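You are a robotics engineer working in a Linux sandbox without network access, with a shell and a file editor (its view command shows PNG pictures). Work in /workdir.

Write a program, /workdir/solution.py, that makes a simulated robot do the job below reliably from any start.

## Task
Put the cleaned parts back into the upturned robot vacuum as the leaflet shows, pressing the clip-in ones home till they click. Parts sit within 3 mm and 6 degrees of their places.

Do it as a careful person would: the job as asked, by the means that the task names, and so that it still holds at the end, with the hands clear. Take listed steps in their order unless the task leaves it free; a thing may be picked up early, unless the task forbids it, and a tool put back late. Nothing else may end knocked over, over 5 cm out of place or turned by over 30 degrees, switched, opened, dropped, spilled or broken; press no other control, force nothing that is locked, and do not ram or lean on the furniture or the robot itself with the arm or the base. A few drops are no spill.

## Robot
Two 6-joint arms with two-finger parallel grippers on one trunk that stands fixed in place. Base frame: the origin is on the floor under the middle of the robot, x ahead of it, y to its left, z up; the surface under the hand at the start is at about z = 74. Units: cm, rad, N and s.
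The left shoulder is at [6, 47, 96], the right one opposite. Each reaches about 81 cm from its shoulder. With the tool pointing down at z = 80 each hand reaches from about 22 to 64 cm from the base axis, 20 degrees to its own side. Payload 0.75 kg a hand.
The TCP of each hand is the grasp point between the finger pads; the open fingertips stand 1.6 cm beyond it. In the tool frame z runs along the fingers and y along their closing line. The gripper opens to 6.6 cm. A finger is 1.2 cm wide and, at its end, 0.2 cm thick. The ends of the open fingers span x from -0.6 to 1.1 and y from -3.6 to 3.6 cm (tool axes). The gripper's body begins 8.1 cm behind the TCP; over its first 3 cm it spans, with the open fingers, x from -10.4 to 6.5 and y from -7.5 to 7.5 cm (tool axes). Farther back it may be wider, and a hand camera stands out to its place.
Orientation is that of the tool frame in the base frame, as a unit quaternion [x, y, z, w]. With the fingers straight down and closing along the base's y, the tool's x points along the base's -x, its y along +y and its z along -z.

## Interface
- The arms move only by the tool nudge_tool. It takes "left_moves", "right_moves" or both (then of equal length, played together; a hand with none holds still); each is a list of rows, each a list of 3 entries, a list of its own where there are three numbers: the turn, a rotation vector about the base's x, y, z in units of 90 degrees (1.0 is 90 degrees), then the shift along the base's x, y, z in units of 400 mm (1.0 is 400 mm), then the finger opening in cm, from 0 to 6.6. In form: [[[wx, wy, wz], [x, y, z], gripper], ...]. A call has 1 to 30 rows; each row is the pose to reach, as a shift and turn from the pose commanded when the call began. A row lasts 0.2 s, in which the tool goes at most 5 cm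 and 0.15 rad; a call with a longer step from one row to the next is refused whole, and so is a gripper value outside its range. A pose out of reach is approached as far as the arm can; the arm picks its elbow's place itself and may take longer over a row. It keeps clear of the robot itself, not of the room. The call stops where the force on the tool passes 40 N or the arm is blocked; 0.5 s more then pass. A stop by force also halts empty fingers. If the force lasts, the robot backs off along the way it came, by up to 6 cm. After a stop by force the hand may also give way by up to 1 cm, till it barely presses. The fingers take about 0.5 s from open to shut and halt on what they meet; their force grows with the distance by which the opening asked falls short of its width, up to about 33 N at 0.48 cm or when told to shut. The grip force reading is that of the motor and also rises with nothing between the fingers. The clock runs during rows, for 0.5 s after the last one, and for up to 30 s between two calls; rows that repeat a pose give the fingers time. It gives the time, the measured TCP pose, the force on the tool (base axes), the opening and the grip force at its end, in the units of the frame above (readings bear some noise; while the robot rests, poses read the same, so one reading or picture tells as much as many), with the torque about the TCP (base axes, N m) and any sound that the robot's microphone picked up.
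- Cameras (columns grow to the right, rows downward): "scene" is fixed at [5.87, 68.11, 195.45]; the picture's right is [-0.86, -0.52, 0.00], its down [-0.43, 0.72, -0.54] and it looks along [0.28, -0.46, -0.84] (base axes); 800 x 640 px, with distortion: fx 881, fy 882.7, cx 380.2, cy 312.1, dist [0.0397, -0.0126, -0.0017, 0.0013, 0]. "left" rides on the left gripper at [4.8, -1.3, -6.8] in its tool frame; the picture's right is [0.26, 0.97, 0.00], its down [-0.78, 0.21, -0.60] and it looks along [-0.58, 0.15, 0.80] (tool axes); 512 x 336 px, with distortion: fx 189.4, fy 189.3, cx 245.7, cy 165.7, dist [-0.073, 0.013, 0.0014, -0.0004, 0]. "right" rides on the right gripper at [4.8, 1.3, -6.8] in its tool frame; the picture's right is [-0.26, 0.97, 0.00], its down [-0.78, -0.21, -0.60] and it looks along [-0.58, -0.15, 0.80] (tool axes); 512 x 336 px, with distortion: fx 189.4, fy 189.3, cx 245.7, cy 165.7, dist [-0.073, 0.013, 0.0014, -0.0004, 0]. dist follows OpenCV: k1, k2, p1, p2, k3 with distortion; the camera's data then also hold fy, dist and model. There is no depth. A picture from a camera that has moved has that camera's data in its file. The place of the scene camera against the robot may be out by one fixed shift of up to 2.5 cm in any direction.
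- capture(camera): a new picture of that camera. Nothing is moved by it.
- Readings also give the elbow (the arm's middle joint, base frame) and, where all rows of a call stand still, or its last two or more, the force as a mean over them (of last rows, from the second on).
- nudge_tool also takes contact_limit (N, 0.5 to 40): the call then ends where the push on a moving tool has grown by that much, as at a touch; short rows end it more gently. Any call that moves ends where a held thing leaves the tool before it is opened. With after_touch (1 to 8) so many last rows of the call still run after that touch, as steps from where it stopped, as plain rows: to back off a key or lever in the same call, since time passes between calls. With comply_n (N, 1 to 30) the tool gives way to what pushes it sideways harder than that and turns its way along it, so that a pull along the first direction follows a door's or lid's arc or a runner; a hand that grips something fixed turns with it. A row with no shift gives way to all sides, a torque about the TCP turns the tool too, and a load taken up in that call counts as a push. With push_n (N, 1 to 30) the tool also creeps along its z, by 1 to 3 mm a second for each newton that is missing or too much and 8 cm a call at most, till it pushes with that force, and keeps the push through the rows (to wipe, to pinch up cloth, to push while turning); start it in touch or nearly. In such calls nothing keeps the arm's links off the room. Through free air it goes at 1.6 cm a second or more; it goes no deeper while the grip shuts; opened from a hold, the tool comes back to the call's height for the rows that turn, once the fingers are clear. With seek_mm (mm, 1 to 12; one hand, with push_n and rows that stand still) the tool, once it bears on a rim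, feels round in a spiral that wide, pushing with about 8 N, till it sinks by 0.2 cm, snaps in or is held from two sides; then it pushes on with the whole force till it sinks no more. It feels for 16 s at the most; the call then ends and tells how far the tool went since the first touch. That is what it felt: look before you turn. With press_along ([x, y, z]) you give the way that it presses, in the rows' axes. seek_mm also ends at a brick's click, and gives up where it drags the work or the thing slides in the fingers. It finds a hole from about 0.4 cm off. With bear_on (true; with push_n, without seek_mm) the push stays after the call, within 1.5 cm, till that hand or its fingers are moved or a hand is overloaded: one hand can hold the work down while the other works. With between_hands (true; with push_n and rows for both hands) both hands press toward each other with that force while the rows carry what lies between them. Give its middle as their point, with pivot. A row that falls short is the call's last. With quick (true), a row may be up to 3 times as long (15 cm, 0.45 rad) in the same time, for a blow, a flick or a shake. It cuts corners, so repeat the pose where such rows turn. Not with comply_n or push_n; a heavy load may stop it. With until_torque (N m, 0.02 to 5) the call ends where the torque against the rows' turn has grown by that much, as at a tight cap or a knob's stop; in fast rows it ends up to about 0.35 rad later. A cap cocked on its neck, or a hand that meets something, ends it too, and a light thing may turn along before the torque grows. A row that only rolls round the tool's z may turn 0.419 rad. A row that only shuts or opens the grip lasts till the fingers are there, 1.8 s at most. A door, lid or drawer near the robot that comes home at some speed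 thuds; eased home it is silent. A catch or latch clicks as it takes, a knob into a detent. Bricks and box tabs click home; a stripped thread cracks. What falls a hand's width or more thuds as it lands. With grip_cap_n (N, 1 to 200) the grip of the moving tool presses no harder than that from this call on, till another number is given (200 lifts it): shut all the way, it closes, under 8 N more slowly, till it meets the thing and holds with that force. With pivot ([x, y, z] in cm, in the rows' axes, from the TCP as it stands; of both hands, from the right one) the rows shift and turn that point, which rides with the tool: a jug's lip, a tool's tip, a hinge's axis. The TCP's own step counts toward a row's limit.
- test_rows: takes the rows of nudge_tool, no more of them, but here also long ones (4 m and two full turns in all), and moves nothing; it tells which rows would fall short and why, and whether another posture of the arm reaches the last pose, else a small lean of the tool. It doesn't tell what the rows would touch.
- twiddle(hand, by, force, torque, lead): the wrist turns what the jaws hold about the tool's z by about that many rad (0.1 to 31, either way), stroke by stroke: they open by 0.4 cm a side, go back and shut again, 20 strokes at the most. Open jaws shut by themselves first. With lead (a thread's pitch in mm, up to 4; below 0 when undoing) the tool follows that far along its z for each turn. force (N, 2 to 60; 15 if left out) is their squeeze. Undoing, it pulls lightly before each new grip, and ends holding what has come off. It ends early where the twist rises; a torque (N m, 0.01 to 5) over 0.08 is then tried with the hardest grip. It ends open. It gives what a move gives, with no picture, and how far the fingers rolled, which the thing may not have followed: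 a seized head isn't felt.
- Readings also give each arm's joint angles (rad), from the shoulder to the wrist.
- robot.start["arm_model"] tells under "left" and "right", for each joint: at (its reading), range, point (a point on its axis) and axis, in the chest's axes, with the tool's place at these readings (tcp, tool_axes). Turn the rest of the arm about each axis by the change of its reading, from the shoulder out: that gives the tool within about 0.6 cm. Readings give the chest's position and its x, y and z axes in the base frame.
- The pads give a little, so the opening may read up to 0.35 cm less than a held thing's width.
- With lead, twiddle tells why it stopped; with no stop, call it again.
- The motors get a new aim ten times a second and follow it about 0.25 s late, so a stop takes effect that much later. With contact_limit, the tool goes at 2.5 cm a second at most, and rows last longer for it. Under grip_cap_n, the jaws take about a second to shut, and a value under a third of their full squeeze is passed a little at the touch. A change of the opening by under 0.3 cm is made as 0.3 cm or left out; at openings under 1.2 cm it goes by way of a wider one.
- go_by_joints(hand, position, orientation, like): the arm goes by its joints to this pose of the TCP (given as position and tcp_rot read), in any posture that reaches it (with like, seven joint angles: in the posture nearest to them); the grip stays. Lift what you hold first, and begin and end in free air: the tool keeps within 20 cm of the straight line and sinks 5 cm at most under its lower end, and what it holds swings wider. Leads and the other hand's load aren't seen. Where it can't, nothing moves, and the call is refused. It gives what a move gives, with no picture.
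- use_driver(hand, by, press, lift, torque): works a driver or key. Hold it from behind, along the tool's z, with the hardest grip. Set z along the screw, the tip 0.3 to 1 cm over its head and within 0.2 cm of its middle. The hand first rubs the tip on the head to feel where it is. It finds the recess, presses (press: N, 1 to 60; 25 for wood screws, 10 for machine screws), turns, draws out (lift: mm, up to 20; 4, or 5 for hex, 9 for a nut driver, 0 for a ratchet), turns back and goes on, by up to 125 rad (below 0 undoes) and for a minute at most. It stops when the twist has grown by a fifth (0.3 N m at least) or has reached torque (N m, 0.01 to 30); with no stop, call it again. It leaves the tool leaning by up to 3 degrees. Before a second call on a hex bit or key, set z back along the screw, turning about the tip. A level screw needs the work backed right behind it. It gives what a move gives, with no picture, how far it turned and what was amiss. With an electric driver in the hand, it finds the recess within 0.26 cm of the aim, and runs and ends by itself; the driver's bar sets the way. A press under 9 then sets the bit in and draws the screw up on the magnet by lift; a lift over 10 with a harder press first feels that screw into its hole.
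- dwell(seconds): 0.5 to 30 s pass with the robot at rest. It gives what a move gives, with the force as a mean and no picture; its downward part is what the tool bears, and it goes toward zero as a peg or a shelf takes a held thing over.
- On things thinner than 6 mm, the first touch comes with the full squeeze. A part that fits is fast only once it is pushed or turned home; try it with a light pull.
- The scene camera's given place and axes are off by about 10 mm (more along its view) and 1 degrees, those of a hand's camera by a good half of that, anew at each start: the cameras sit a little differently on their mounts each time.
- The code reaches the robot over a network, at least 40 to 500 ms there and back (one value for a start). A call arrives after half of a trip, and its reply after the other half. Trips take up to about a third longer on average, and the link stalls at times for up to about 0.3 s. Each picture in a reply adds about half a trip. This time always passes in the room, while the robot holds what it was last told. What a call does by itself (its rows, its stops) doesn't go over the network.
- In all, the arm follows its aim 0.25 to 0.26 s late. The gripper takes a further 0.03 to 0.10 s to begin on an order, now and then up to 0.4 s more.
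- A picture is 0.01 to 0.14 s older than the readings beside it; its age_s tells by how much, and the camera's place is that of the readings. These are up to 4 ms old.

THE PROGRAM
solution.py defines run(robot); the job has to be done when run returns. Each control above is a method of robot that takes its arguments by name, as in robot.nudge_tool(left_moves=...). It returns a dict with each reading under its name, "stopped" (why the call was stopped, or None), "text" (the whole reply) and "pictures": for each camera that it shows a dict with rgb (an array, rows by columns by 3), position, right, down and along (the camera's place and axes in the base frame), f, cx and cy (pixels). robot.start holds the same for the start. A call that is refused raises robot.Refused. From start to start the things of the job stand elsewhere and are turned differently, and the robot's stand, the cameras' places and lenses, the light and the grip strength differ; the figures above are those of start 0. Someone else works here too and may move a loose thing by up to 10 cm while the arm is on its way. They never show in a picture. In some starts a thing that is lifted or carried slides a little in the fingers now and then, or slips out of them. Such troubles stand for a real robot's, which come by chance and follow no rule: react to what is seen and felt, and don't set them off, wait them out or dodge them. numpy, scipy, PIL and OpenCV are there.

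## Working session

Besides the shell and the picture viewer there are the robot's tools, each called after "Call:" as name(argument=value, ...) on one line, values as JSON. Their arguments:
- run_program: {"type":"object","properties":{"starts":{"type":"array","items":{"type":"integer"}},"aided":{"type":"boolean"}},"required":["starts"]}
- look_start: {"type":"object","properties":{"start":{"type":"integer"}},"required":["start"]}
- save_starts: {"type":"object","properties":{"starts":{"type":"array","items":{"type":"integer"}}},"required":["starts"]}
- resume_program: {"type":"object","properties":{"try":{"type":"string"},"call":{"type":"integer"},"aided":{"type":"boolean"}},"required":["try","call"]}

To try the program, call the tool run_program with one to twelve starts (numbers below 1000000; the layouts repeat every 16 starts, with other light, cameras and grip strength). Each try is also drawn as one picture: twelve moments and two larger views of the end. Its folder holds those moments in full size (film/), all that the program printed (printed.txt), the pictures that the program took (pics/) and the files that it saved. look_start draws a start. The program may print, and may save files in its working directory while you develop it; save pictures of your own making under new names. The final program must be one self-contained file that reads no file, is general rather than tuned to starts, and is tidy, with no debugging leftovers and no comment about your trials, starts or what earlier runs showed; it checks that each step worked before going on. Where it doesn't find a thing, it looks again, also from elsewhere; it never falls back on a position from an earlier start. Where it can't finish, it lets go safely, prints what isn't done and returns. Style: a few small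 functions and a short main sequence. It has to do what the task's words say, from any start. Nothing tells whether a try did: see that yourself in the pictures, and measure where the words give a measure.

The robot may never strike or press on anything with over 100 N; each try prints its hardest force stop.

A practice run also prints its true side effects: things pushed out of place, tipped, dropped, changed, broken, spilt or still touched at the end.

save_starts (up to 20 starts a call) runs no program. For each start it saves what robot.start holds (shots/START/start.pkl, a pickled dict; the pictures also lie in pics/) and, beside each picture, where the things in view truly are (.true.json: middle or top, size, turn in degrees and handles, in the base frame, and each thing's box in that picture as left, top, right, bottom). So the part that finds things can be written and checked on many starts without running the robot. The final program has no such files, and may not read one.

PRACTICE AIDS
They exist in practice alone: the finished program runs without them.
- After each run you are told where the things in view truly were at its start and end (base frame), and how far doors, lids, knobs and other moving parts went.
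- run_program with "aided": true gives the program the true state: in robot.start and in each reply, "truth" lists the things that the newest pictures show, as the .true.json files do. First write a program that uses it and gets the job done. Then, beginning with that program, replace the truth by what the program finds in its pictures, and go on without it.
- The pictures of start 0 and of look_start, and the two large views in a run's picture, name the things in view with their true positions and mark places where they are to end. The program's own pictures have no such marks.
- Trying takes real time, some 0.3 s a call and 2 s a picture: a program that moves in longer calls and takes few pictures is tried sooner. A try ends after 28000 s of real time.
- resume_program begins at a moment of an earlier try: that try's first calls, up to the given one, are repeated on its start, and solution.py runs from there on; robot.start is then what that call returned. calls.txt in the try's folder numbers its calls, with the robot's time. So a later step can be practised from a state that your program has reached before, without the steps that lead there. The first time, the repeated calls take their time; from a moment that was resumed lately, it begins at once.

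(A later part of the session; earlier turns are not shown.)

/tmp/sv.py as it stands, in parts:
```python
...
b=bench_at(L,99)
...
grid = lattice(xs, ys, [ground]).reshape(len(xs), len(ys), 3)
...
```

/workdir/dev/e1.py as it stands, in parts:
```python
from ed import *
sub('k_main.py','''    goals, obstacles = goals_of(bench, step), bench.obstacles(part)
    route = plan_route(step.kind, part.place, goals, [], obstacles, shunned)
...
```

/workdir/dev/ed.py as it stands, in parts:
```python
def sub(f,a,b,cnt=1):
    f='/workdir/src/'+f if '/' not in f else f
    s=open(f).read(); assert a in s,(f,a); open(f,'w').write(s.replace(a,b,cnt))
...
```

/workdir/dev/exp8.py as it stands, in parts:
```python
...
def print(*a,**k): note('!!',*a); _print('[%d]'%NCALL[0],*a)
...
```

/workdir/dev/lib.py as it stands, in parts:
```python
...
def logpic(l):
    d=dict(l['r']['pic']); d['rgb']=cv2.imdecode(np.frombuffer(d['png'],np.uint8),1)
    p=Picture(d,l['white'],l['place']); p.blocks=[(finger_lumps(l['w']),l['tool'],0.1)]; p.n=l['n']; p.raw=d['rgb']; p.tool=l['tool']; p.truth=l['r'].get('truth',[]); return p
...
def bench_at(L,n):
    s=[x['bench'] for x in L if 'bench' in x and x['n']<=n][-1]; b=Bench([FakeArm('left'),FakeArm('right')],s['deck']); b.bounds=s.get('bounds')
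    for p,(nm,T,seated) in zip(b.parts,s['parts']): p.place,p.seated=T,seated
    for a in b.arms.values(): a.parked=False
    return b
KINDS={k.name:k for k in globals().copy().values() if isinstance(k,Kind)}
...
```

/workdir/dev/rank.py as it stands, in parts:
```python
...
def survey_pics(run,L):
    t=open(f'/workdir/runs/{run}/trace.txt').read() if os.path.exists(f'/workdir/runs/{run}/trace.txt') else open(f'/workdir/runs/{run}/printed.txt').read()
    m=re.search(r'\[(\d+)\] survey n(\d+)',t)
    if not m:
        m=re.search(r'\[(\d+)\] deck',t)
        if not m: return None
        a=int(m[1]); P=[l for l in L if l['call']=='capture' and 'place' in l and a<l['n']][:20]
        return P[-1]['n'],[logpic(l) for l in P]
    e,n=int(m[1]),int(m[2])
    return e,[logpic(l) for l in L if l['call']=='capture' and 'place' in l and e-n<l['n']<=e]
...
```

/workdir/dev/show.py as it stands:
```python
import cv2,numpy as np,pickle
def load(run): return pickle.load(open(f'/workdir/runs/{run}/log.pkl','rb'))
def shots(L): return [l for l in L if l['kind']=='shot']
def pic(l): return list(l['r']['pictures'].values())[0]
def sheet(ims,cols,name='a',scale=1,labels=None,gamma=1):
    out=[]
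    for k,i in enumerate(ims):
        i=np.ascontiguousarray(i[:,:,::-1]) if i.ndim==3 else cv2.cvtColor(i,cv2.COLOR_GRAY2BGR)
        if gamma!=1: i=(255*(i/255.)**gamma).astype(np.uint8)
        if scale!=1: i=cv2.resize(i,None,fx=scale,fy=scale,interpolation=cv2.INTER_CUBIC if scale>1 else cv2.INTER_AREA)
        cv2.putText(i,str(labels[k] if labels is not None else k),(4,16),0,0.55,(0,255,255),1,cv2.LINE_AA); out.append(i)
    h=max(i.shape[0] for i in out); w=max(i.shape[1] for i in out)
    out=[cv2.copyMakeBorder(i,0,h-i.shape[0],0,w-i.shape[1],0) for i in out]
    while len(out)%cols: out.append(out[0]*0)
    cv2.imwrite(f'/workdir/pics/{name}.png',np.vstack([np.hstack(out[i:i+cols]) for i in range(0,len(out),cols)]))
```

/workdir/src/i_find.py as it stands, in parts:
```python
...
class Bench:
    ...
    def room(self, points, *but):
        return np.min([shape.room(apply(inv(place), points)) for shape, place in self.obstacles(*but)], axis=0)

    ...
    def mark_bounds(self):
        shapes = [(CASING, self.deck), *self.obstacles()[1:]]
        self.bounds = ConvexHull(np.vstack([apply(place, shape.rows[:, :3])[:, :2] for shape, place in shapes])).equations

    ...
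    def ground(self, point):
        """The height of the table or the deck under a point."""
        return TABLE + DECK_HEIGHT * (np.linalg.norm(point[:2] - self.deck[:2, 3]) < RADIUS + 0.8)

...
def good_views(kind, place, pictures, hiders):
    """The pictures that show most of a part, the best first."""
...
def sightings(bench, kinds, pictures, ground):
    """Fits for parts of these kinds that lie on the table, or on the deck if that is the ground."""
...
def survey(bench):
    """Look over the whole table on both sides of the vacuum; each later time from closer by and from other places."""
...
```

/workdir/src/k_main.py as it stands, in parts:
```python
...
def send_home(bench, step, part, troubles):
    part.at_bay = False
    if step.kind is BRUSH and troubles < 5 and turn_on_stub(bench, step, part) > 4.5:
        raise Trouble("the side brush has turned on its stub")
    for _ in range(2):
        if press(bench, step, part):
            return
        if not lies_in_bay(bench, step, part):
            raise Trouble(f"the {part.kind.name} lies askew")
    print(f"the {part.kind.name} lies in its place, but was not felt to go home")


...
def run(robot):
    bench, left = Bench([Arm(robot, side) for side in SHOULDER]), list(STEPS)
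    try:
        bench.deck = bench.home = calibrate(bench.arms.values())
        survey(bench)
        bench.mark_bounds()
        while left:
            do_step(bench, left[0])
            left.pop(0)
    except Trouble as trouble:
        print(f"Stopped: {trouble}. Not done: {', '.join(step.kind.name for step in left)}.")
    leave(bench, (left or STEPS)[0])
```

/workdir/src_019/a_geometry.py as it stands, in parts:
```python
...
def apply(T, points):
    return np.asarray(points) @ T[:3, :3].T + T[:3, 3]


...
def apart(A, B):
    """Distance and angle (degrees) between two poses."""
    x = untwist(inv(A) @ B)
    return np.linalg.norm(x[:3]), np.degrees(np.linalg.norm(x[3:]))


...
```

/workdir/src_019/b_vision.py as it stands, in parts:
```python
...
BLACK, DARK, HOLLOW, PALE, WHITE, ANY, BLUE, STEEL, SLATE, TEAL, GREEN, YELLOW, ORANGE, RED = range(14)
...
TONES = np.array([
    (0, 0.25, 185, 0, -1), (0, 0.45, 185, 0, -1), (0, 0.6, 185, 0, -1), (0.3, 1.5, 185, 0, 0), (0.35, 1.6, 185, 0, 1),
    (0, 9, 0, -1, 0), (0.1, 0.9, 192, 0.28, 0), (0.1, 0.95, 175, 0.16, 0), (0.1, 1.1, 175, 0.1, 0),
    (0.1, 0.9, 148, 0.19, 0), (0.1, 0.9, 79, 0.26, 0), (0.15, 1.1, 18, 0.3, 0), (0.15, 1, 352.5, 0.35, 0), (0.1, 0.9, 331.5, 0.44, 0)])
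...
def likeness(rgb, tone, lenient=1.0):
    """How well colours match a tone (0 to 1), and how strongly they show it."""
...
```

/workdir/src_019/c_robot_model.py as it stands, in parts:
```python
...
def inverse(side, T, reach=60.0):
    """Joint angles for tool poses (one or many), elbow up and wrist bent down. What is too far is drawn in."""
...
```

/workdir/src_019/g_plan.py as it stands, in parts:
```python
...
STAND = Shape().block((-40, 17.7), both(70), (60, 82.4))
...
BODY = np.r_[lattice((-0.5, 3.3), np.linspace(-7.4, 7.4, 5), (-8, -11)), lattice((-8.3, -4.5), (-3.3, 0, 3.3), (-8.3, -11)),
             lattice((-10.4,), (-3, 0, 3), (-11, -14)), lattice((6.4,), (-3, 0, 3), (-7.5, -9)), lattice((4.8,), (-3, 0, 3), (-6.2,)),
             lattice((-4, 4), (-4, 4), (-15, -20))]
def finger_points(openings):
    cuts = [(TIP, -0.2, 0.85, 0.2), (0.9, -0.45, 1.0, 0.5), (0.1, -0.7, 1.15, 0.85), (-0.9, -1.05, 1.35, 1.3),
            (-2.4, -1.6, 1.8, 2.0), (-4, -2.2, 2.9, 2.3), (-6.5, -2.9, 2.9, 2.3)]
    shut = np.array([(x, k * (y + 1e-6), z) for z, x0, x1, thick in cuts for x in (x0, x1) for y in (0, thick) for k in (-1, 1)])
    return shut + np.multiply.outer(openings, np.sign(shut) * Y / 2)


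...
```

```bash
cd /workdir; grep -n -A3 -E "no longer in the fingers|LOST|NOT FOUND|not in its bay" runs/01[5-8]*/trace.txt runs/020*/trace.txt | grep -E "choose_route|missing|!!|LOST|NOT FOUND" | cut -c1-170 | sed 's/runs\///; s/\/trace.txt//' | head -90
```

```text
015_start12:209:[918] find_again n0 NOT FOUND
015_start12-210-[920] take_stock n0 missing ['foam filter', 'swivel caster']
015_start12-211-[926] take_stock n0 missing ['foam filter']
015_start12-212-[926] choose_route n0 swivel caster left w3.1 tilt 25/26 turn 0 from [45. 26.] to [ 36. -10.]
015_start2:3:[100] find_again n0 NOT FOUND
015_start2-4-[102] choose_route n0 battery pack left w3.8 tilt 10/10 turn 0 from [37. 51.] to [39. 3.]
015_start4:155:[796] find_again n0 NOT FOUND
015_start4-156-[799] take_stock n0 missing ['dust cassette', 'pleated filter', 'swivel caster', 'side brush']
015_start4-157-[805] take_stock n0 missing ['dust cassette', 'pleated filter', 'swivel caster', 'side brush']
015_start4-158-[808] take_stock n0 missing ['dust cassette', 'pleated filter', 'swivel caster']
015_start4:188:[1044] find_again n0 NOT FOUND
015_start4-189-[1047] take_stock n0 missing ['pleated filter', 'swivel caster', 'wheel unit', 'side brush']
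015_start4-190-[1053] take_stock n0 missing ['pleated filter', 'swivel caster', 'wheel unit', 'side brush']
015_start4-191-[1057] take_stock n0 missing ['pleated filter', 'swivel caster', 'wheel unit']
015_start5:148:[623] find_again n0 NOT FOUND
015_start5-149-[626] choose_route n0 cassette lid right w5.6 tilt -25/-25 turn 180 from [ 61. -50.] to [55. -5.]
016_start3:9:[121] !! a part is no longer in the fingers
016_start3:35:[152] !! a part is no longer in the fingers
016_start3-36-[154] choose_route n0 battery cover left w5.0 tilt -25/-25 turn 0 from [43. 31.] to [ 34. -13.]
016_start3:65:[247] !! a part is no longer in the fingers
016_start3:111:[383] !! a part is no longer in the fingers
016_start3:138:[465] !! a part is no longer in the fingers
016_start3-139-[467] choose_route n0 roller guard right w0.8 tilt 0/0 turn 0 from [ 43. -43.] to [ 42. -13.]
016_start3:165:[544] !! a part is no longer in the fingers
016_start3-166-[546] choose_route n0 dust cassette right w0.2 tilt 5/5 turn 0 from [ 56. -28.] to [ 51. -13.]
016_start3:192:[633] !! a part is no longer in the fingers
016_start3-193-[635] choose_route n0 foam filter right w5.2 tilt 0/0 turn 180 from [ 45. -34.] to [ 51. -16.]
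016_start3:212:[701] !! a part is no longer in the fingers
016_start3-213-[703] choose_route n0 pleated filter right w4.6 tilt 15/15 turn 180 from [ 32. -60.] to [ 50. -16.]
016_start3:233:[782] !! a part is no longer in the fingers
016_start3:290:[947] !! a part is no longer in the fingers
016_start3-291-[951] choose_route n0 swivel caster right w3.1 tilt 0/0 turn 180 from [22. 7.] to [ 29. -13.]
016_start3:316:[1038] !! a part is no longer in the fingers
016_start3-317-[1040] choose_route n0 wheel unit left w5.0 tilt -40/50 turn None from [38. 27.] to [35. -5.]
016_start3:395:[1237] find_again n0 NOT FOUND
016_start3-396-[1240] take_stock n0 missing ['wheel unit']
016_start3-397-[1246] take_stock n0 missing ['wheel unit']
016_start3:406:[1277] !! a part is no longer in the fingers
016_start3-407-[1279] choose_route n0 wheel unit left w5.0 tilt -40/50 turn None from [41. 22.] to [34. -5.]
016_start3:528:[1600] !! a part is no longer in the fingers
016_start3-529-[1603] choose_route n0 side brush left w2.2 tilt -16/-15 turn None from [52. 9.] to [28. 8.]
016_start3:561:[1726] !! a part is no longer in the fingers
016_start3-563-[1729] choose_route n0 side brush left w2.2 tilt 1/0 turn 0 from [38. 2.] to [28. -4.]
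016_start4:3:[99] find_again n0 NOT FOUND
016_start4-4-[102] choose_route n0 battery pack left w3.8 tilt 35/35 turn 180 from [44. 32.] to [45. -6.]
016_start6:167:[373] find_again n0 NOT FOUND
016_start6-168-[375] choose_route n0 battery cover left w5.0 tilt 0/0 turn 0 from [53. 54.] to [32. 2.]
016_start6:213:[527] !! a part is no longer in the fingers
016_start6-214-[530] take_stock n0 missing ['side brush']
016_start6-215-[533] choose_route n0 red roller right w2.6 tilt 20/20 turn 0 from [ 24. -15.] to [38. 3.]
016_start7:9:[128] !! a part is no longer in the fingers
016_start7:37:[220] !! a part is no longer in the fingers
016_start7:71:[319] !! a part is no longer in the fingers
016_start7-73-[321] choose_route n0 green roller right w2.6 tilt -3/-5 turn 180 from [48. -9.] to [47. -6.]
016_start7:93:[411] !! a part is no longer in the fingers
016_start7:119:[445] !! a part is no longer in the fingers
016_start7-120-[447] choose_route n0 roller guard right w0.8 tilt 0/0 turn 0 from [ 49. -31.] to [46. -6.]
016_start7:331:[930] !! a part is no longer in the fingers
016_start7-332-[933] choose_route n0 dust cassette right w0.2 tilt -29/-30 turn 0 from [ 70. -24.] to [54. -8.]
016_start7:428:[1356] !! a part is no longer in the fingers
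016_start7:437:[1405] !! a part is no longer in the fingers
016_start7-439-[1408] choose_route n0 pleated filter right w5.2 tilt -25/-30 turn 180 from [ 60. -14.] to [58. -8.]
016_start7:457:[1490] !! a part is no longer in the fingers
016_start7-458-[1492] take_stock n0 missing ['cassette lid']
016_start7-459-[1498] take_stock n0 missing ['cassette lid']
016_start7:468:[1526] !! a part is no longer in the fingers
016_start7-469-[1529] choose_route n0 swivel caster left w3.1 tilt 25/25 turn 0 from [45. 10.] to [ 35. -10.]
016_start7:494:[1620] !! a part is no longer in the fingers
016_start7-495-[1624] take_stock n0 missing ['side brush']
016_start7-497-[1628] choose_route n0 wheel unit right w1.9 tilt 5/5 turn 180 from [40. -1.] to [ 50. -19.]
016_start7:516:[1738] !! a part is no longer in the fingers
016_start7-517-[1740] choose_route n0 wheel unit left w1.9 tilt 15/15 turn 180 from [36. 13.] to [46. 3.]
016_start7:560:[1884] !! a part is no longer in the fingers
016_start7-561-[1886] choose_route n0 side brush right w2.2 tilt 30/30 turn 180 from [36. 12.] to [ 39. -19.]
017_start13:139:[586] !! a part is no longer in the fingers
017_start13-140-[588] choose_route n0 cassette lid right w5.6 tilt 20/20 turn 0 from [ 55. -59.] to [ 56. -12.]
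017_start13:191:[772] !! a part is no longer in the fingers
017_start13-192-[775] choose_route n0 wheel unit left w5.0 tilt 35/-55 turn None from [39. 21.] to [40. -3.]
017_start17:116:[501] !! a part is no longer in the fingers
017_start17-117-[503] choose_route n0 foam filter right w5.2 tilt -20/-20 turn 0 from [ 56. -30.] to [ 56. -11.]
018_start107:170:[678] !! a part is no longer in the fingers
018_start107-171-[681] choose_route n0 wheel unit left w5.3 tilt 0/0 turn None from [57. 36.] to [47. 42.]
018_start111:36:[200] find_again n0 NOT FOUND
018_start111-37-[202] choose_route n0 green roller right w2.6 tilt -25/-25 turn 180 from [ 40. -33.] to [51. 3.]
020_start100:18:[179] !! a part is no longer in the fingers
020_start100-19-[182] choose_route n0 battery cover left w5.0 tilt -25/-25 turn 0 from [57. 26.] to [45. -6.]
020_start103:103:[510] find_again n0 NOT FOUND
020_start103-104-[512] choose_route n0 foam filter right w5.2 tilt 20/20 turn 0 from [ 43. -46.] to [55. -9.]
020_start103:211:[920] find_again n0 NOT FOUND
020_start103-212-[925] choose_route n0 wheel unit right w1.9 tilt 10/10 turn 0 from [38. 1.] to [ 45. -18.]
```

```bash
cd /workdir/dev; cat > closeup.py <<'E'
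import lib
from lib import *
new_map=lib.tone_map
def old_map(views, tone, grid):
    like, total = np.zeros((2, grid.size // 3))
    for cells, rgb, weight in views:
        like[cells] += likeness(rgb, TONES[tone], 1.3)[0] * weight; total[cells] += weight
    return np.float32(like / (total + 1e-6)).reshape(grid.shape[:2])
runs=[os.path.basename(d) for d in sorted(glob.glob('/workdir/runs/01[678]_*')+glob.glob('/workdir/runs/020*'))][int(sys.argv[1])::2]
R={}
for run in runs:
    L=load(run); caps=[l for l in L if l['call']=='capture' and 'place' in l]
    for k,l in enumerate(caps):
        f=[(n,T) for n,T in l.get('fits',[]) if n!='deck' and T is not None]
        if not f or l['w']<6.3 or KINDS[f[0][0]].tone!=DARK or len(l['fits'])>1: continue
        kind,T=KINDS[f[0][0]],f[0][1]; b=bench_at(L,l['n']); ground=b.ground(T[:3,3])
        for tag,pl in (('pick',l),('before',caps[k-1])):
            p=logpic(pl)
            if pl['w']<6.3 or not good_views(kind,T,[p],b.casing): continue
            res=[]
            for m in (old_map,new_map):
                lib.tone_map=m
                res.append(any(np.linalg.norm(apply(ft.place,kind.size*Z/2)-apply(T,kind.size*Z/2))<1.2 for ft,_ in lib.sightings(b,[kind],[p],ground)))
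            r=R.setdefault((kind.name,ground,tag),[0,0,0]); r[0]+=1; r[1]+=res[0]; r[2]+=res[1]
            if res[0]!=res[1]: print(run,pl['n'],kind.name,ground,res,flush=True)
for k in sorted(R): print(k,R[k])
E
export OMP_NUM_THREADS=1 OPENBLAS_NUM_THREADS=1; (timeout 560 python3 closeup.py 0 > /tmp/s0.txt 2>&1 &); timeout 560 python3 closeup.py 1 > /tmp/s1.txt 2>&1; sleep 15; cat /tmp/s0.txt /tmp/s1.txt
```

```text
018_start111 1139 wheel unit 74.0 [True, False]
020_start103 875 wheel unit 74.0 [True, False]
('battery cover', np.float64(74.0), 'before') [12, 12, 12]
('battery cover', np.float64(74.0), 'pick') [13, 13, 13]
('battery cover', np.float64(81.0), 'before') [1, 0, 0]
('battery cover', np.float64(81.0), 'pick') [1, 1, 1]
('foam filter', np.float64(74.0), 'before') [13, 13, 13]
('foam filter', np.float64(74.0), 'pick') [13, 12, 12]
('swivel caster', np.float64(74.0), 'before') [12, 12, 12]
('swivel caster', np.float64(74.0), 'pick') [12, 12, 12]
('swivel caster', np.float64(81.0), 'before') [3, 0, 0]
('swivel caster', np.float64(81.0), 'pick') [3, 0, 0]
('wheel unit', np.float64(74.0), 'before') [38, 38, 38]
('wheel unit', np.float64(74.0), 'pick') [38, 37, 35]
('wheel unit', np.float64(81.0), 'before') [1, 1, 1]
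('wheel unit', np.float64(81.0), 'pick') [10, 7, 7]
016_start3 905 swivel caster 74.0 [False, True]
016_start3 1043 wheel unit 74.0 [True, False]
016_start3 1451 wheel unit 74.0 [True, False]
017_start23 1773 wheel unit 74.0 [False, True]
020_start109 793 swivel caster 74.0 [False, True]
('battery cover', np.float64(74.0), 'before') [17, 17, 17]
('battery cover', np.float64(74.0), 'pick') [17, 15, 15]
('battery cover', np.float64(81.0), 'before') [2, 1, 1]
('battery cover', np.float64(81.0), 'pick') [2, 2, 2]
('foam filter', np.float64(74.0), 'before') [13, 13, 13]
('foam filter', np.float64(74.0), 'pick') [13, 13, 13]
('swivel caster', np.float64(74.0), 'before') [13, 13, 13]
('swivel caster', np.float64(74.0), 'pick') [14, 12, 14]
('wheel unit', np.float64(74.0), 'before') [45, 45, 45]
('wheel unit', np.float64(74.0), 'pick') [45, 42, 41]
('wheel unit', np.float64(81.0), 'before') [10, 4, 4]
('wheel unit', np.float64(81.0), 'pick') [23, 16, 16]
```

```bash
cd /workdir/dev; cat > /tmp/e.py <<'E'
from ed import *
sub('k_main.py','''        survey(bench)
        bench.mark_bounds()''','''        for _ in range(2):
            if any(part.place is None for part in bench.parts):
                survey(bench)
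        bench.mark_bounds()''')
E
PYTHONPATH=.:$PYTHONPATH python3 /tmp/e.py; cat ../src/h_arm.py; grep -c "meet the robot" ../runs/01[5-8]*/trace.txt ../runs/020*/trace.txt | grep -v ":0"
```

```text
# ---------------------------------------------------------------- moving an arm

PLAY = np.radians([0.3, 0.6, 0.52, 0.15, 0.14, 0.2])    # friction lets a joint trail its command by about this much
STIFFNESS = np.array([43, 265, 227, 10, 50, 10]) * 100  # N cm for each radian
CRUISE = 87.5                                           # what a hand carries travels above this height
RANDOM = np.random.default_rng(0)
NOISE = RANDOM.normal(size=(1500, 3))


class Arm:
    """One arm with its camera. Its tool pose is the true one: the readings with the joints' zero errors added."""

    def __init__(self, robot, side):
        self.robot, self.side, self.opening, self.clicked, self.parked = robot, side, WIDE, False, False
        self.least_width = None     # while they hold a part, the fingers are at least this far apart
        self.zero, self.mount = np.zeros(6), nominal_mount(side)
        self.play, self.slack, self.way = PLAY.copy(), np.zeros(6), np.zeros(6)
        self.whites = [table_white(robot.start["pictures"][side]["rgb"])]
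        self.read(robot.start)

    @property
    def tool(self):
        return forward(self.side, self.q + self.zero)

    @property
    def aim(self):
        """The joint angles that are being commanded."""
        return self.q + self.slack

    def read(self, reply):
        self.counts = np.delete(reply[self.side + "_joint angles"], 2)
        self.q = inverse(self.side, pose(reply[self.side + "_position"], forward(self.side, self.counts)[:3, :3]), UPPER_ARM + FOREARM)
        self.stopped = reply.get("stopped")
        self.width, self.force = reply[self.side + "_gripper_width"], np.array(reply[self.side + "_ft_force"])

    def rows(self, begin, poses):
        return [[list(untwist(T @ inv(begin))[3:] / (np.pi / 2)), list((T - begin)[:3, 3] / 40), float(self.opening)] for T in poses]

    def send(self, poses, **options):
        """Command these poses, one a row. Tells whether all rows were run."""
        poses, self.parked = [forward(self.side, self.aim), *poses], False
        for first in range(0, len(poses) - 1, 20):
            try:
                reply = self.robot.nudge_tool(**{self.side + "_moves": self.rows(poses[first], poses[first + 1:first + 21])}, **options)
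            except self.robot.Refused as refusal:
                raise Trouble(f"a move was refused: {refusal}") from None
            self.read(reply)
            self.clicked |= any(sound in str(reply.get("heard")) for sound in ("snap", "click"))
            if self.least_width is not None and (self.width < self.least_width or "left the tool" in str(self.stopped)):
                self.slack, self.least_width = np.zeros(6), None
                raise Trouble("a part is no longer in the fingers")
            if self.stopped or any("out of reach" in key for key in reply):
                self.slack = np.zeros(6)
                return False
        return True

    def nudge(self, end, rows, **options):
        """Change the command in a straight line, and keep track of where each joint's command lies within its play."""
        before, start, begin = self.counts, self.q, forward(self.side, self.aim)
        change = untwist(inv(begin) @ end)
        if not self.send([begin @ twist(change * min(1, k / rows)) for k in range(1, rows + 2)], **options):
            return False
        moved = self.counts - before
        slack, sure, way = inverse(self.side, end, UPPER_ARM + FOREARM) - start - moved, np.abs(moved) > np.radians(0.13), np.sign(moved)
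        turned = sure & (way == -self.way) & (np.abs(moved).max() < 0.04)
        self.play = np.clip(self.play + turned * 0.2 * (slack * way - self.play), 0.6 * PLAY, 1.6 * PLAY)
        stuck = np.abs(slack) > self.play + np.radians(0.08)
        self.slack = np.where(sure, way * self.play, np.clip(slack, -self.play, self.play) - stuck * np.sign(slack) * np.radians(0.06))
        self.way = np.where(sure, way, self.way)
        return True

    def follow(self, stops, pace=3.0):
        """Go through these true joint angles, taking up each joint's play where it starts or turns back."""
        here, slack, path = self.q + self.zero, self.slack, [self.aim]
        for stop in stops:
            slack = np.where(np.abs(stop - here) > np.radians(0.05), np.sign(stop - here) * self.play, slack)
            begin, end, here = path[-1], stop - self.zero + slack, stop
            poses = forward(self.side, np.linspace(begin, end, 9))
            far, turn = np.max([apart(a, b) for a, b in zip(poses, poses[1:])], axis=0) * 8
            path += list(np.linspace(begin, end, 1 + int(np.ceil(max(far / pace, turn / (2.4 * pace), 1e-6))))[1:])
        if not self.send(forward(self.side, np.array(path[1:] + path[-1:]))):
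            return False
        self.slack, self.way = slack, np.sign(slack)
        return True

    def slide(self, goal, pace=2.0):
        """Go to a pose nearby in a straight line."""
        begin = self.tool
        n = 1 + int(apart(begin, goal)[0] / pace)
        return self.follow([inverse(self.side, begin @ twist(untwist(inv(begin) @ goal) * k / n)) for k in range(1, n + 1)], pace)

    def path_to(self, goal, load):
        """Joint angles on the way up, over and down to a pose."""
        points = np.r_[finger_points(self.opening), BODY, load]

        def lifted(T):
            return raised(T, max(0, CRUISE - apply(T, points)[:, 2].min()))

        def upward(T):
            return [raised(T, h) for h in np.linspace(0, (lifted(T) - T)[2, 3], 5)]

        ends = inverse(self.side, np.array([lifted(self.tool), lifted(goal)]), 58)
        over = [lifted(T) for T in forward(self.side, np.linspace(*ends, 2 + int(np.abs(ends[1] - ends[0]).max() / 0.22)))]
        poses = upward(self.tool)[1:] + over[1:-1] + upward(goal)[::-1]
        poses = [T for T, last in zip(poses, [self.tool] + poses) if sum(apart(T, last)) > 0.01]
        return [inverse(self.side, T, 58.3) for T in poses[:-1]] + [inverse(self.side, goal, 59.2)]

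    def travel(self, goal, load=np.zeros((0, 3))):
        """Go to a pose over all that stands on the table. load holds points of what the hand carries, in the tool's frame."""
        for _ in range(3):
            far, turn = apart(self.tool, goal)
            if self.slide(goal) if far < 4 and turn < 12 else self.follow(self.path_to(goal, load)):
                return
            if self.stopped:
                break
        raise Trouble(f"the {self.side} arm was stopped on its way")

    def shift(self, by, rows=1, **options):
        """Shift the commanded pose without turning it."""
        return self.nudge(pose(by) @ forward(self.side, self.aim), rows, **options)

    def command_for(self, move, point, scale):
        """The commanded shift that, given the joints' play, moves a point of the tool by so much."""
        J = jacobian(self.side, self.q + self.zero)
        joints = np.linalg.inv(J)[:, :3]
        J[:3] += np.cross(J[3:].T, self.tool[:3, :3] @ point).T
        scale, best = np.r_[scale, np.radians([1.5, 1.5, 0.6])], np.asarray(move)
        J, wanted = J / scale[:, None], np.r_[move, 0, 0, 0] / scale
        for spread in (0.5, 0.2, 0.06, 0.02):
            tries = np.r_[[best], best + spread * NOISE]
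            pull = self.slack + tries @ joints.T
            slack = np.clip(pull, -self.play, self.play)
            doubt = 0.08 * (slack - self.slack) * (np.abs(slack) > 0.7 * self.play)
            cost = (((pull - slack) @ J.T - wanted) ** 2).sum(1) + doubt ** 2 @ (J ** 2).sum(0) + ((tries - move) ** 2).sum(1)
            best = tries[cost.argmin()]
        return best

    def steer(self, move, point):
        """Move a point of the tool a little by a plain shift, which the arm makes finely."""
        return self.shift(self.command_for(move, point, np.array([0.045, 0.045, 0.1])))

    def approach(self, goal, points, within):
        """Bring these points of the tool's frame down to their places on a slant, so that no joint has to turn back.

        Commanded turns are coarse, so it may take a few goes till they are all within so far of their places."""
        slant, middle = Z + 0.3 * unit(np.cross(Z, goal[:3, 3] - SHOULDER[self.side])), np.mean(points, axis=0)

        def errors():
            return apply(goal, points) - apply(self.tool, points)

        for slack in within * np.array([1, 1.15, 1.35, 1.7, 2.3, 9]):
            self.follow([inverse(self.side, pose(k * slant) @ goal) for k in (2.9, 2.3, 1.7)], 1.0)
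            askew, free = errors() - errors().mean(0), self.force[2]
            if np.abs(askew[:, :2]).max() > 0.8 * slack or np.abs(askew[:, 2]).max() > 2.5 * slack:
                continue
            for _ in range(12):
                off = errors().mean(0)
                if self.force[2] > max(free, 2) + 6:
                    return
                if off[2] > 0.1 or (off[2] > -0.15 and np.abs(errors()[:, :2]).max() < slack):
                    break
                step = np.clip(-0.5 * off[2], 0.05, 0.4)
                if not self.steer(np.r_[off[:2] * min(1, 1.4 * step / max(-off[2], 0.01)), -step], middle):
                    break
            if np.abs(errors()[:, :2]).max() < slack:
                return

    def lower(self, goal, point=TIP * Z):
        """Lower a point of the tool to its place, or until something bears it. Tells how far above the place it is."""
        wound, free = 0.0, self.force[2]
        for _ in range(30):
            before = apply(self.tool, point)
            off = apply(goal, point) - before
            if off[2] > -0.06 or wound > 1.5 or (wound > 0.3 and self.force[2] > free + 3.5):
                break
            step = np.clip(-0.7 * off[2], 0.12, 0.35)
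            if wound < 0.3:
                self.steer(np.r_[np.clip(off[:2], -0.12, 0.12), -step], point)
            else:
                self.shift(-step * Z)
            sunk = (before - apply(self.tool, point))[2]
            wound = max(0.0, wound + step - sunk - 0.03) * (sunk < 0.8 * step)
            free += 0.4 * (self.force[2] - free) * (sunk > 0.6 * step)
        above = (apply(self.tool, point) - apply(goal, point))[2]
        if wound > 0.3:
            self.shift(min(wound, 0.6) * Z)
        return above

    def lean(self, force):
        """Change the command by as much as makes the soft joints push with this much more force."""
        J, begin = jacobian(self.side, self.q + self.zero), forward(self.side, self.aim)
        x = J @ (J[:3].T @ force / STIFFNESS)
        rows = 1 + int(np.linalg.norm(x[:3]) / 0.5 + np.linalg.norm(x[3:]) / 0.05)
        return self.nudge(pose(begin[:3, 3] + x[:3], twist(x)[:3, :3] @ begin[:3, :3]), rows)

    def grip(self, opening, rows=4, **options):
        self.opening = opening
        self.shift(np.zeros(3), rows - 1, **options)

    def look(self):
        data = self.robot.capture(camera=self.side)["pictures"][self.side]
        self.whites.append(table_white(data["rgb"]))
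        picture = Picture(data, np.percentile(self.whites[:25], 65, axis=0), self.tool @ self.mount)
        picture.blocks = [(finger_lumps(self.width), self.tool, 0.1)]
        return picture

    def facing(self, target, distance, roll=0, pitch=0, turn=0):
        """The tool pose that shows the target above the fingers, leaning against the arm's own plane."""
        way = np.asarray(target) - SHOULDER[self.side]
        T = spin(Z, np.degrees(np.arctan2(way[1], way[0]))) @ spin(X, roll) @ spin(Y, -pitch) @ DOWN @ spin(Z, turn)
        return pose(target - apply(T @ self.mount, distance * unit(np.array([0, -0.4, 1])))) @ T

    def park(self):
        if not self.parked:
            self.travel(pose((33, -48 * MIRROR[self.side], 99)) @ DOWN)
        self.parked = True
../runs/016_start3/trace.txt:86
../runs/016_start6/trace.txt:139
../runs/017_start10/trace.txt:1
../runs/020_start102/trace.txt:16
```

```bash
cd /workdir/dev; cat > /tmp/bd.py <<'E'
from lib import *
for run in ('020_start102','017_start10','016_start6','016_start3'):
    L=load(run); last=None
    for l in L:
        if l['call']!='nudge_tool' or 'tool' not in l: continue
        msg=[v for k,v in l['r'].items() if 'reach' in k]
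        if not msg or 'meet the robot' not in str(msg): continue
        T=l['tool']
        if last is not None and apart(last,T)[0]<1.0: continue
        last=T; w=l['r'][l['side']+'_gripper_width']
        B=apply(T,BODY); F=apply(T,finger_points(w)); k=STAND.room(B).argmin()
        print(run,l['n'],l['side'],T[:3,3].round(1),'z',T[:3,2].round(2),'x',T[:3,0].round(2),'q',inverse(l['side'],T).round(2),'room body %.1f'%STAND.room(B).min(),BODY[k],B[k].round(1),'fing %.1f'%STAND.room(F).min())
E
PYTHONPATH=.:$PYTHONPATH python3 /tmp/bd.py | cut -c1-220 | head -50; cat ../src/c_robot_model.py | head -60
```

```text
020_start102 109 left [23.8 40.5 77.3] z [ 0.03  0.34 -0.94] x [0.1  0.93 0.34] q [ 0.66  0.19  2.61 -0.53  0.61 -0.53] room body 1.7 [-8.3 -3.3 -8.3] [19.4 30.3 82.3] fing 0.5
020_start102 122 left [24.  41.9 79.6] z [ 0.01  0.17 -0.98] x [-0.09 -0.98 -0.17] q [ 0.45  0.    2.67 -0.31  0.56  2.2 ] room body 2.7 [-0.5  7.4 -8. ] [16.6 41.7 87.6] fing 0.9
020_start102 307 right [ 23.  -26.3  81.4] z [ 0.01  0.01 -1.  ] x [-0.15 -0.99 -0.01] q [ 0.88  0.09  2.41  0.01  0.63 -0.54] room body 5.1 [ 4.8  3.  -6.2] [ 19.2 -30.7  87.5] fing 1.4
017_start10 889 left [21.3 11.3 84.5] z [-0.01  0.   -1.  ] x [-0.4   0.92  0.  ] q [1.16 0.32 1.9  0.01 0.92 0.  ] room body 8.3 [ 4.8  3.  -6.2] [22.2 16.9 90.7] fing 2.4
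016_start6 109 left [23.8 40.5 77.3] z [ 0.03  0.34 -0.94] x [0.09 0.93 0.35] q [ 0.66  0.19  2.6  -0.53  0.61 -0.53] room body 1.8 [-8.3 -3.3 -8.3] [19.5 30.2 82.2] fing 0.5
016_start6 145 left [24.2 42.8 80.8] z [-0.04 -0.42 -0.9 ] x [-0.08 -0.9   0.43] q [-0.22  0.02  2.67  0.67  0.71  0.7 ] room body 1.9 [ 3.3  7.4 -8. ] [16.9 43.9 89.5] fing 1.7
016_start6 229 left [24.3 42.9 78.9] z [-0.04 -0.42 -0.91] x [-0.08 -0.9   0.42] q [-0.22  0.11  2.68  0.74  0.64  0.59] room body 1.9 [ 3.3  7.4 -8. ] [17.  43.9 87.6] fing 1.4
016_start6 235 left [24.3 43.  77.9] z [-0.04 -0.42 -0.91] x [-0.08 -0.9   0.42] q [-0.22  0.16  2.68  0.79  0.6   0.54] room body 1.9 [ 3.3  7.4 -8. ] [17.  44.  86.6] fing 1.5
016_start6 262 left [23.8 40.4 77.3] z [ 0.03  0.34 -0.94] x [0.1  0.93 0.34] q [ 0.66  0.19  2.6  -0.52  0.61 -0.54] room body 1.8 [-8.3 -3.3 -8.3] [19.5 30.2 82.3] fing 0.6
016_start6 275 left [24.3 43.4 79.8] z [-0.04 -0.35 -0.94] x [ 0.1   0.93 -0.35] q [-0.17  0.03  2.69  0.61  0.62 -2.38] room body 2.0 [-0.5 -7.4 -8. ] [17.1 46.4 87.5] fing 1.7
016_start6 324 left [23.8 39.7 76.9] z [ 0.01  0.27 -0.96] x [-0.09 -0.96 -0.27] q [ 0.62  0.19  2.6  -0.44  0.55  2.5 ] room body 1.4 [ 3.3  7.4 -8. ] [16.1 35.  83.8] fing 0.8
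016_start6 500 right [ 23.6 -26.3  76.9] z [-0.06 -0.33 -0.94] x [-0.14 -0.93  0.34] q [ 0.97  0.4   2.18 -0.18  0.88 -0.31] room body 1.9 [-0.5  7.4 -8. ] [ 16.8 -22.1  84.3] fing 1.3
016_start6 537 right [ 22.6 -17.8  81.4] z [-0.1  -0.33 -0.94] x [-0.26 -0.9   0.35] q [ 1.09  0.45  1.86 -0.07  1.18 -0.16] room body 4.8 [-8.3  3.3 -8.3] [22.5 -6.6 86.3] fing 1.3
016_start6 551 right [ 23.1 -17.4  76.9] z [-0.1  -0.32 -0.94] x [-0.26 -0.91  0.34] q [ 1.08  0.56  1.86 -0.07  1.06 -0.16] room body 1.9 [-0.5  7.4 -8. ] [ 16.9 -12.3  84.3] fing 0.7
016_start6 557 right [ 23.3 -14.8  81.1] z [ 0.05  0.17 -0.98] x [-0.28 -0.94 -0.18] q [ 1.06  0.26  2.17  0.08  0.54 -0.29] room body 4.0 [ 4.8  3.  -6.2] [ 18.8 -19.6  86.4] fing 1.0
016_start3 315 right [ 23.1 -33.9  82. ] z [ 0.01 -0.2  -0.98] x [-0.09  0.98 -0.2 ] q [ 0.79  0.02  2.5  -0.21  0.77  2.43] room body 4.7 [ 4.8 -3.  -6.2] [ 19.6 -28.3  87.1] fing 0.7
016_start3 324 right [ 23.4 -39.1  81.5] z [ 0.04 -0.43 -0.9 ] x [ 0.08 -0.9   0.43] q [ 0.78  0.08  2.54 -0.45  0.87 -0.53] room body 3.0 [-8.3  3.3 -8.3] [ 19.1 -28.4  85.4] fing 1.3
016_start3 336 right [ 23.6 -39.8  77.8] z [ 0.05 -0.42 -0.91] x [ 0.09 -0.9   0.42] q [ 0.75  0.22  2.56 -0.55  0.71 -0.44] room body 1.5 [-10.4   3.  -11. ] [ 19.2 -26.1  83.3] fing 0.9
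016_start3 348 right [ 23.  -34.1  81.6] z [ 0.01 -0.21 -0.98] x [-0.1   0.97 -0.21] q [ 0.79  0.03  2.5  -0.22  0.76  2.44] room body 4.3 [ 4.8 -3.  -6.2] [ 19.5 -28.4  86.7] fing 1.2
016_start3 362 right [ 23.2 -34.   77.1] z [ 0.01 -0.21 -0.98] x [-0.1   0.97 -0.2 ] q [ 0.79  0.21  2.52 -0.28  0.57  2.51] room body 1.8 [ 6.4 -3.  -7.5] [ 19.5 -26.6  83.2] fing 0.7
016_start3 891 right [22.4  7.5 79.1] z [-0.13  0.11 -0.98] x [ 0.74 -0.65 -0.18] q [ 1.22  0.92  1.01  0.18  1.16 -1.27] room body 4.1 [ 3.3  7.4 -8. ] [21.  -1.1 86.5] fing 0.9
016_start3 1309 left [34.3 -4.3 88.2] z [ 0.93 -0.02 -0.36] x [0.36 0.01 0.93] q [ 1.38  0.85  1.28 -1.35  1.21 -1.07] room body 1.0 [-10.4  -3.  -14. ] [17.6 -1.3 83.4] fing 9.5
016_start3 1590 left [33.3 -4.7 86.5] z [ 0.79 -0.01 -0.61] x [0.61 0.01 0.79] q [ 1.35  0.82  1.21 -1.03  1.12 -1.3 ] room body 2.6 [-10.4  -3.  -11. ] [18.3 -1.7 85. ] fing 8.7


# ---------------------------------------------------------------- the robot's build

SHOULDER = {"left": np.array([6.0, 47.0, 96.0]), "right": np.array([6.0, -47.0, 96.0])}
MIRROR = {"left": -1, "right": 1}
UPPER_ARM, FOREARM, HAND, BEND = 30.58, 30.0, 19.97, 0.196
TIP = 1.6                       # the fingertips stand this far beyond the TCP
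WIDE = 6.6
DOWN = pose(turn=np.diag([-1.0, 1.0, -1.0]))


def about(axis, angle):
    """Rotation matrices about y (1) or z (2) for an array of angles."""
    R, i, j = np.zeros(np.shape(angle) + (3, 3)), (axis + 1) % 3, (axis + 2) % 3
    R[..., axis, axis], R[..., i, i], R[..., j, j] = 1, np.cos(angle), np.cos(angle)
    R[..., j, i], R[..., i, j] = np.sin(angle), -np.sin(angle)
    return R


def links(side, q):
    """Elbow, wrist and tool pose for joint angles (one set or many)."""
    s, (waist, shoulder, elbow, roll, wrist, turn) = MIRROR[side], np.moveaxis(q, -1, 0)
    base = about(2, s * waist)
    forearm = base @ about(1, shoulder + elbow)
    knee = SHOULDER[side] + UPPER_ARM * (base @ about(1, shoulder + BEND))[..., 2]
    centre = knee + FOREARM * forearm[..., 2]
    T = np.zeros(np.shape(waist) + (4, 4))
    T[..., :3, :3] = forearm @ about(2, s * roll) @ about(1, wrist) @ about(2, s * turn)
    T[..., :3, 3], T[..., 3, 3] = centre + HAND * T[..., :3, 2], 1
    return knee, centre, T


def forward(side, q):
    return links(side, q)[2]


def inverse(side, T, reach=60.0):
    """Joint angles for tool poses (one or many), elbow up and wrist bent down. What is too far is drawn in."""
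    w = T[..., :3, 3] - HAND * T[..., :3, 2] - SHOULDER[side]
    far = np.clip(np.linalg.norm(w, axis=-1), 5, reach)
    waist, slope = np.arctan2(w[..., 1], w[..., 0]), np.arctan2(np.hypot(w[..., 0], w[..., 1]), w[..., 2])
    upper = slope - np.arccos(np.clip((UPPER_ARM ** 2 + far ** 2 - FOREARM ** 2) / (2 * UPPER_ARM * far), -1, 1))
    lower = slope + np.arccos(np.clip((FOREARM ** 2 + far ** 2 - UPPER_ARM ** 2) / (2 * FOREARM * far), -1, 1))
    M, s = np.swapaxes(about(2, waist) @ about(1, lower), -1, -2) @ T[..., :3, :3], MIRROR[side]
    return np.stack([s * waist, upper - BEND, lower - upper + BEND, s * np.arctan2(M[..., 1, 2], M[..., 0, 2]),
                     np.arccos(np.clip(M[..., 2, 2], -1, 1)), s * np.arctan2(M[..., 2, 1], -M[..., 2, 0])], -1)


def jacobian(side, q):
    """Shift and turn of the tool, in the base's axes, for each radian of each joint."""
    here, moved = forward(side, q), forward(side, q + 1e-5 * np.eye(6))
    return np.array([np.r_[(T - here)[:3, 3], untwist(T @ inv(here))[3:]] for T in moved]).T * 1e5


def nominal_mount(side):
    s = MIRROR[side]
    u, _, v = np.linalg.svd(np.array([[-0.26 * s, 0.97, 0], [-0.78, -0.21 * s, -0.6], [-0.58, -0.15 * s, 0.8]]).T)
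    return pose([4.8, 1.3 * s, -6.8], u @ v)
```

```bash
cd /workdir; for r in runs/020_*; do echo "== $r"; grep -E "choose_route|press n|!!|lies_in_bay|turn_on|drag|rub|pull_vac" $r/trace.txt | sed -E 's/choose_route n0 //; s/ from .*//; s/press n[0-9]+ //; s/clicked /c/' | tr '\n' ' ' | sed -E 's/ (\[[0-9]+\] [a-z]+ [a-z]+ (left|right))/\n\1/g' | cut -c1-200; echo; done | grep -v -E "turn (0|180) \[[0-9]+\] HOME cTrue ?$"
```

```text
== runs/020_start100
[96] battery pack left w3.8 tilt 35/35 turn 0 [157] HOME cFalse
[161] battery cover left w5.0 tilt 30/30 turn 0 [179] !! a part is no longer in the fingers
[244] green roller right w2.6 tilt -10/-10 turn 0 [319] HOME cFalse
[322] red roller right w2.6 tilt -10/-10 turn 0 [378] HOME cFalse
[381] roller guard right w0.8 tilt -9/-10 turn 0 [434] HOME cTrue [461] pull_vacuum n27 3.1 cm 9 deg
[463] dust cassette right w0.2 tilt -50/-50 turn None
[573] foam filter right w4.6 tilt 25/25 turn 180 [626] HOME cFalse
[629] pleated filter right w4.6 tilt 26/25 turn 0 [681] HOME cFalse
[826] wheel unit left w5.0 tilt -35/55 turn None
[937] wheel unit left w5.0 tilt -35/55 turn None
[1052] side brush left w2.2 tilt 26/25 turn None
[1088] side brush left w2.2 tilt 45/45 turn 0 [1135] turn_on_stub n3 1.0 [0.06 0.18 0.03] [0.1 -0.3 -1.0] [1157] HOME cTrue
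[1160] side brush left w2.2 tilt -10/-10 turn 180 [1218] turn_on_stub n2 1.2 [-0.14 -0.16 0.08] [-0.2 0.3 -1.2] [1238] HOME cTrue 

== runs/020_start102
[97] battery pack left w3.8 tilt 20/20 turn 0 [114] !! the fingers met something above the battery pack
[117] battery pack left w3.8 tilt -10/-10 turn 0 [182] HOME cFalse
[241] green roller right w2.6 tilt -5/-5 turn 0 [300] HOME cFalse
[304] red roller right w2.6 tilt 0/0 turn 0 [367] HOME cFalse
[428] dust cassette right w5.6 tilt -19/-20 turn None
[543] foam filter right w4.6 tilt 34/35 turn 0 [594] HOME cFalse
[598] pleated filter right w4.6 tilt 35/35 turn 180 [646] HOME cFalse [651] NONE cassette lid at [ 68.51 -28.55 73.84] [675] drag n24 cassette lid by [-7. 0. 0.]
[799] wheel unit left w5.3 tilt 15/15 turn None
[837] wheel unit left w5.0 tilt 45/-45 turn None
[1002] side brush left w2.2 tilt -10/-10 turn 180 [1037] turn_on_stub n2 0.1 [-0.02 -0.09 0.05] [-0.1 0.5 0.1] [1057] HOME cTrue
[1060] side brush left w2.2 tilt 0/0 turn 0 [1097] turn_on_stub n2 0.2 [0.13 0.18 0.11] [0.1 -0.5 0.2] [1115] HOME cTrue 

== runs/020_start103
[96] battery pack left w3.8 tilt 21/20 turn 0 [192] HOME cFalse
[252] green roller right w2.6 tilt 0/0 turn 0 [302] HOME cFalse
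[305] red roller right w2.6 tilt -10/-10 turn 0 [365] HOME cFalse
[508] foam filter right w5.2 tilt 21/20 turn 0
[512] foam filter right w5.2 tilt 20/20 turn 0 [567] HOME cFalse
[570] pleated filter right w5.2 tilt 20/20 turn 0 [627] HOME cFalse
[630] cassette lid right w5.6 tilt -25/-25 turn 0 [735] !! the cassette lid does not go into its place
[872] wheel unit left w5.0 tilt -40/50 turn None
[915] wheel unit right w1.9 tilt 10/10 turn 0
[1121] side brush left w2.2 tilt 41/39 turn 0 [1159] turn_on_stub n3 0.9 [0.01 0.14 0.08] [0.1 -0.5 -0.9] [1179] HOME cTrue
[1182] side brush left w2.2 tilt -11/-10 turn 180 [1215] turn_on_stub n2 1.1 [-0.1 -0.18 0.1] [-0.1 0.3 -1.1] [1233] HOME cTrue 

== runs/020_start104
[96] battery pack left w3.8 tilt -10/-10 turn 0 [151] HOME cFalse
[154] battery cover left w5.0 tilt -10/-10 turn 0
[218] green roller right w2.6 tilt 20/20 turn None
[265] green roller right w2.6 tilt 0/0 turn 0 [320] HOME cFalse
[323] red roller right w2.6 tilt 5/5 turn 0 [371] HOME cFalse
[491] foam filter right w4.6 tilt -5/-5 turn 180 [536] HOME cFalse
[539] pleated filter right w4.6 tilt 10/9 turn 180 [585] HOME cFalse
[706] wheel unit left w5.3 tilt 0/0 turn None
[742] wheel unit left w5.0 tilt 50/-40 turn None
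[842] wheel unit left w5.3 tilt 10/10 turn None
[878] wheel unit left w5.0 tilt -35/55 turn None
[988] side brush left w2.2 tilt 35/35 turn 180 [1028] turn_on_stub n3 0.2 [-0.0 -0.11 0.12] [0.0 0.6 -0.2] [1048] HOME cTrue
[1051] side brush left w2.2 tilt 1/0 turn 0 [1086] turn_on_stub n2 1.1 [0.07 0.18 0.07] [0.1 -0.5 -1.1] [1106] HOME cTrue 

== runs/020_start105
[96] battery pack left w3.8 tilt -6/-5 turn None
[100] battery pack left w3.8 tilt 30/30 turn 0 [159] HOME cFalse
[218] green roller right w2.6 tilt -15/-15 turn 0 [270] HOME cFalse
[273] red roller right w2.6 tilt -5/-5 turn 0 [343] HOME cFalse
[346] roller guard right w0.8 tilt -15/-15 turn 180 [402] HOME cTrue [430] pull_vacuum n28 3.0 cm 10 deg
[501] foam filter right w4.6 tilt 25/25 turn 0 [545] HOME cFalse
[548] pleated filter right w4.6 tilt 25/25 turn 180 [605] HOME cFalse
[739] wheel unit left w5.3 tilt 0/0 turn None
[776] wheel unit right w5.0 tilt -35/55 turn None
[890] wheel unit left w5.3 tilt -10/-10 turn None
[925] wheel unit left w5.0 tilt -35/55 turn None
[1028] side brush left w2.2 tilt 45/45 turn 180 [1064] turn_on_stub n3 1.0 [-0.07 -0.2 0.06] [-0.1 0.4 -1.0] [1084] HOME cTrue
[1087] side brush left w2.2 tilt -15/-15 turn 0 [1123] turn_on_stub n2 0.0 [0.14 0.15 0.11] [0.1 -0.3 -0.0] [1145] HOME cTrue 

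== runs/020_start109
[99] battery pack left w3.8 tilt 10/10 turn None [133] !! something is in the way of the battery pack
[156] battery pack left w3.8 tilt -10/-10 turn None
[195] battery pack right w3.8 tilt 20/20 turn 0 [216] !! a part is no longer in the fingers
[221] battery pack right w3.8 tilt -20/-20 turn 0 [265] HOME cFalse
[269] battery cover left w5.0 tilt 2/0 turn None
[377] green roller right w2.6 tilt -15/-15 turn 0 [446] HOME cFalse
[449] red roller right w2.6 tilt -1/0 turn 0 [515] HOME cFalse
[638] foam filter right w4.6 tilt 15/15 turn 180 [684] HOME cFalse
[687] pleated filter right w4.6 tilt 14/15 turn 180 [738] HOME cFalse
[849] wheel unit left w5.3 tilt -1/0 turn None
[885] wheel unit left w5.0 tilt -35/55 turn None
[997] wheel unit left w5.3 tilt 1/0 turn None
[1034] wheel unit left w5.0 tilt -35/55 turn None
[1143] side brush left w2.2 tilt -45/-45 turn 180 [1233] !! the side brush does not go into its place
[1252] side brush left w2.2 tilt 21/20 turn None
[1289] side brush right w2.2 tilt 40/40 turn 0 [1328] turn_on_stub n2 0.0 [-0.07 0.2 0.08] [0.0 0.0 0.0] [1346] HOME cTrue
[1349] side brush left w2.2 tilt -10/-10 turn 180 [1387] turn_on_stub n2 3.7 [-0.12 -0.16 0.11] [-0.1 0.3 -3.7] [1406] HOME cTrue 
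```

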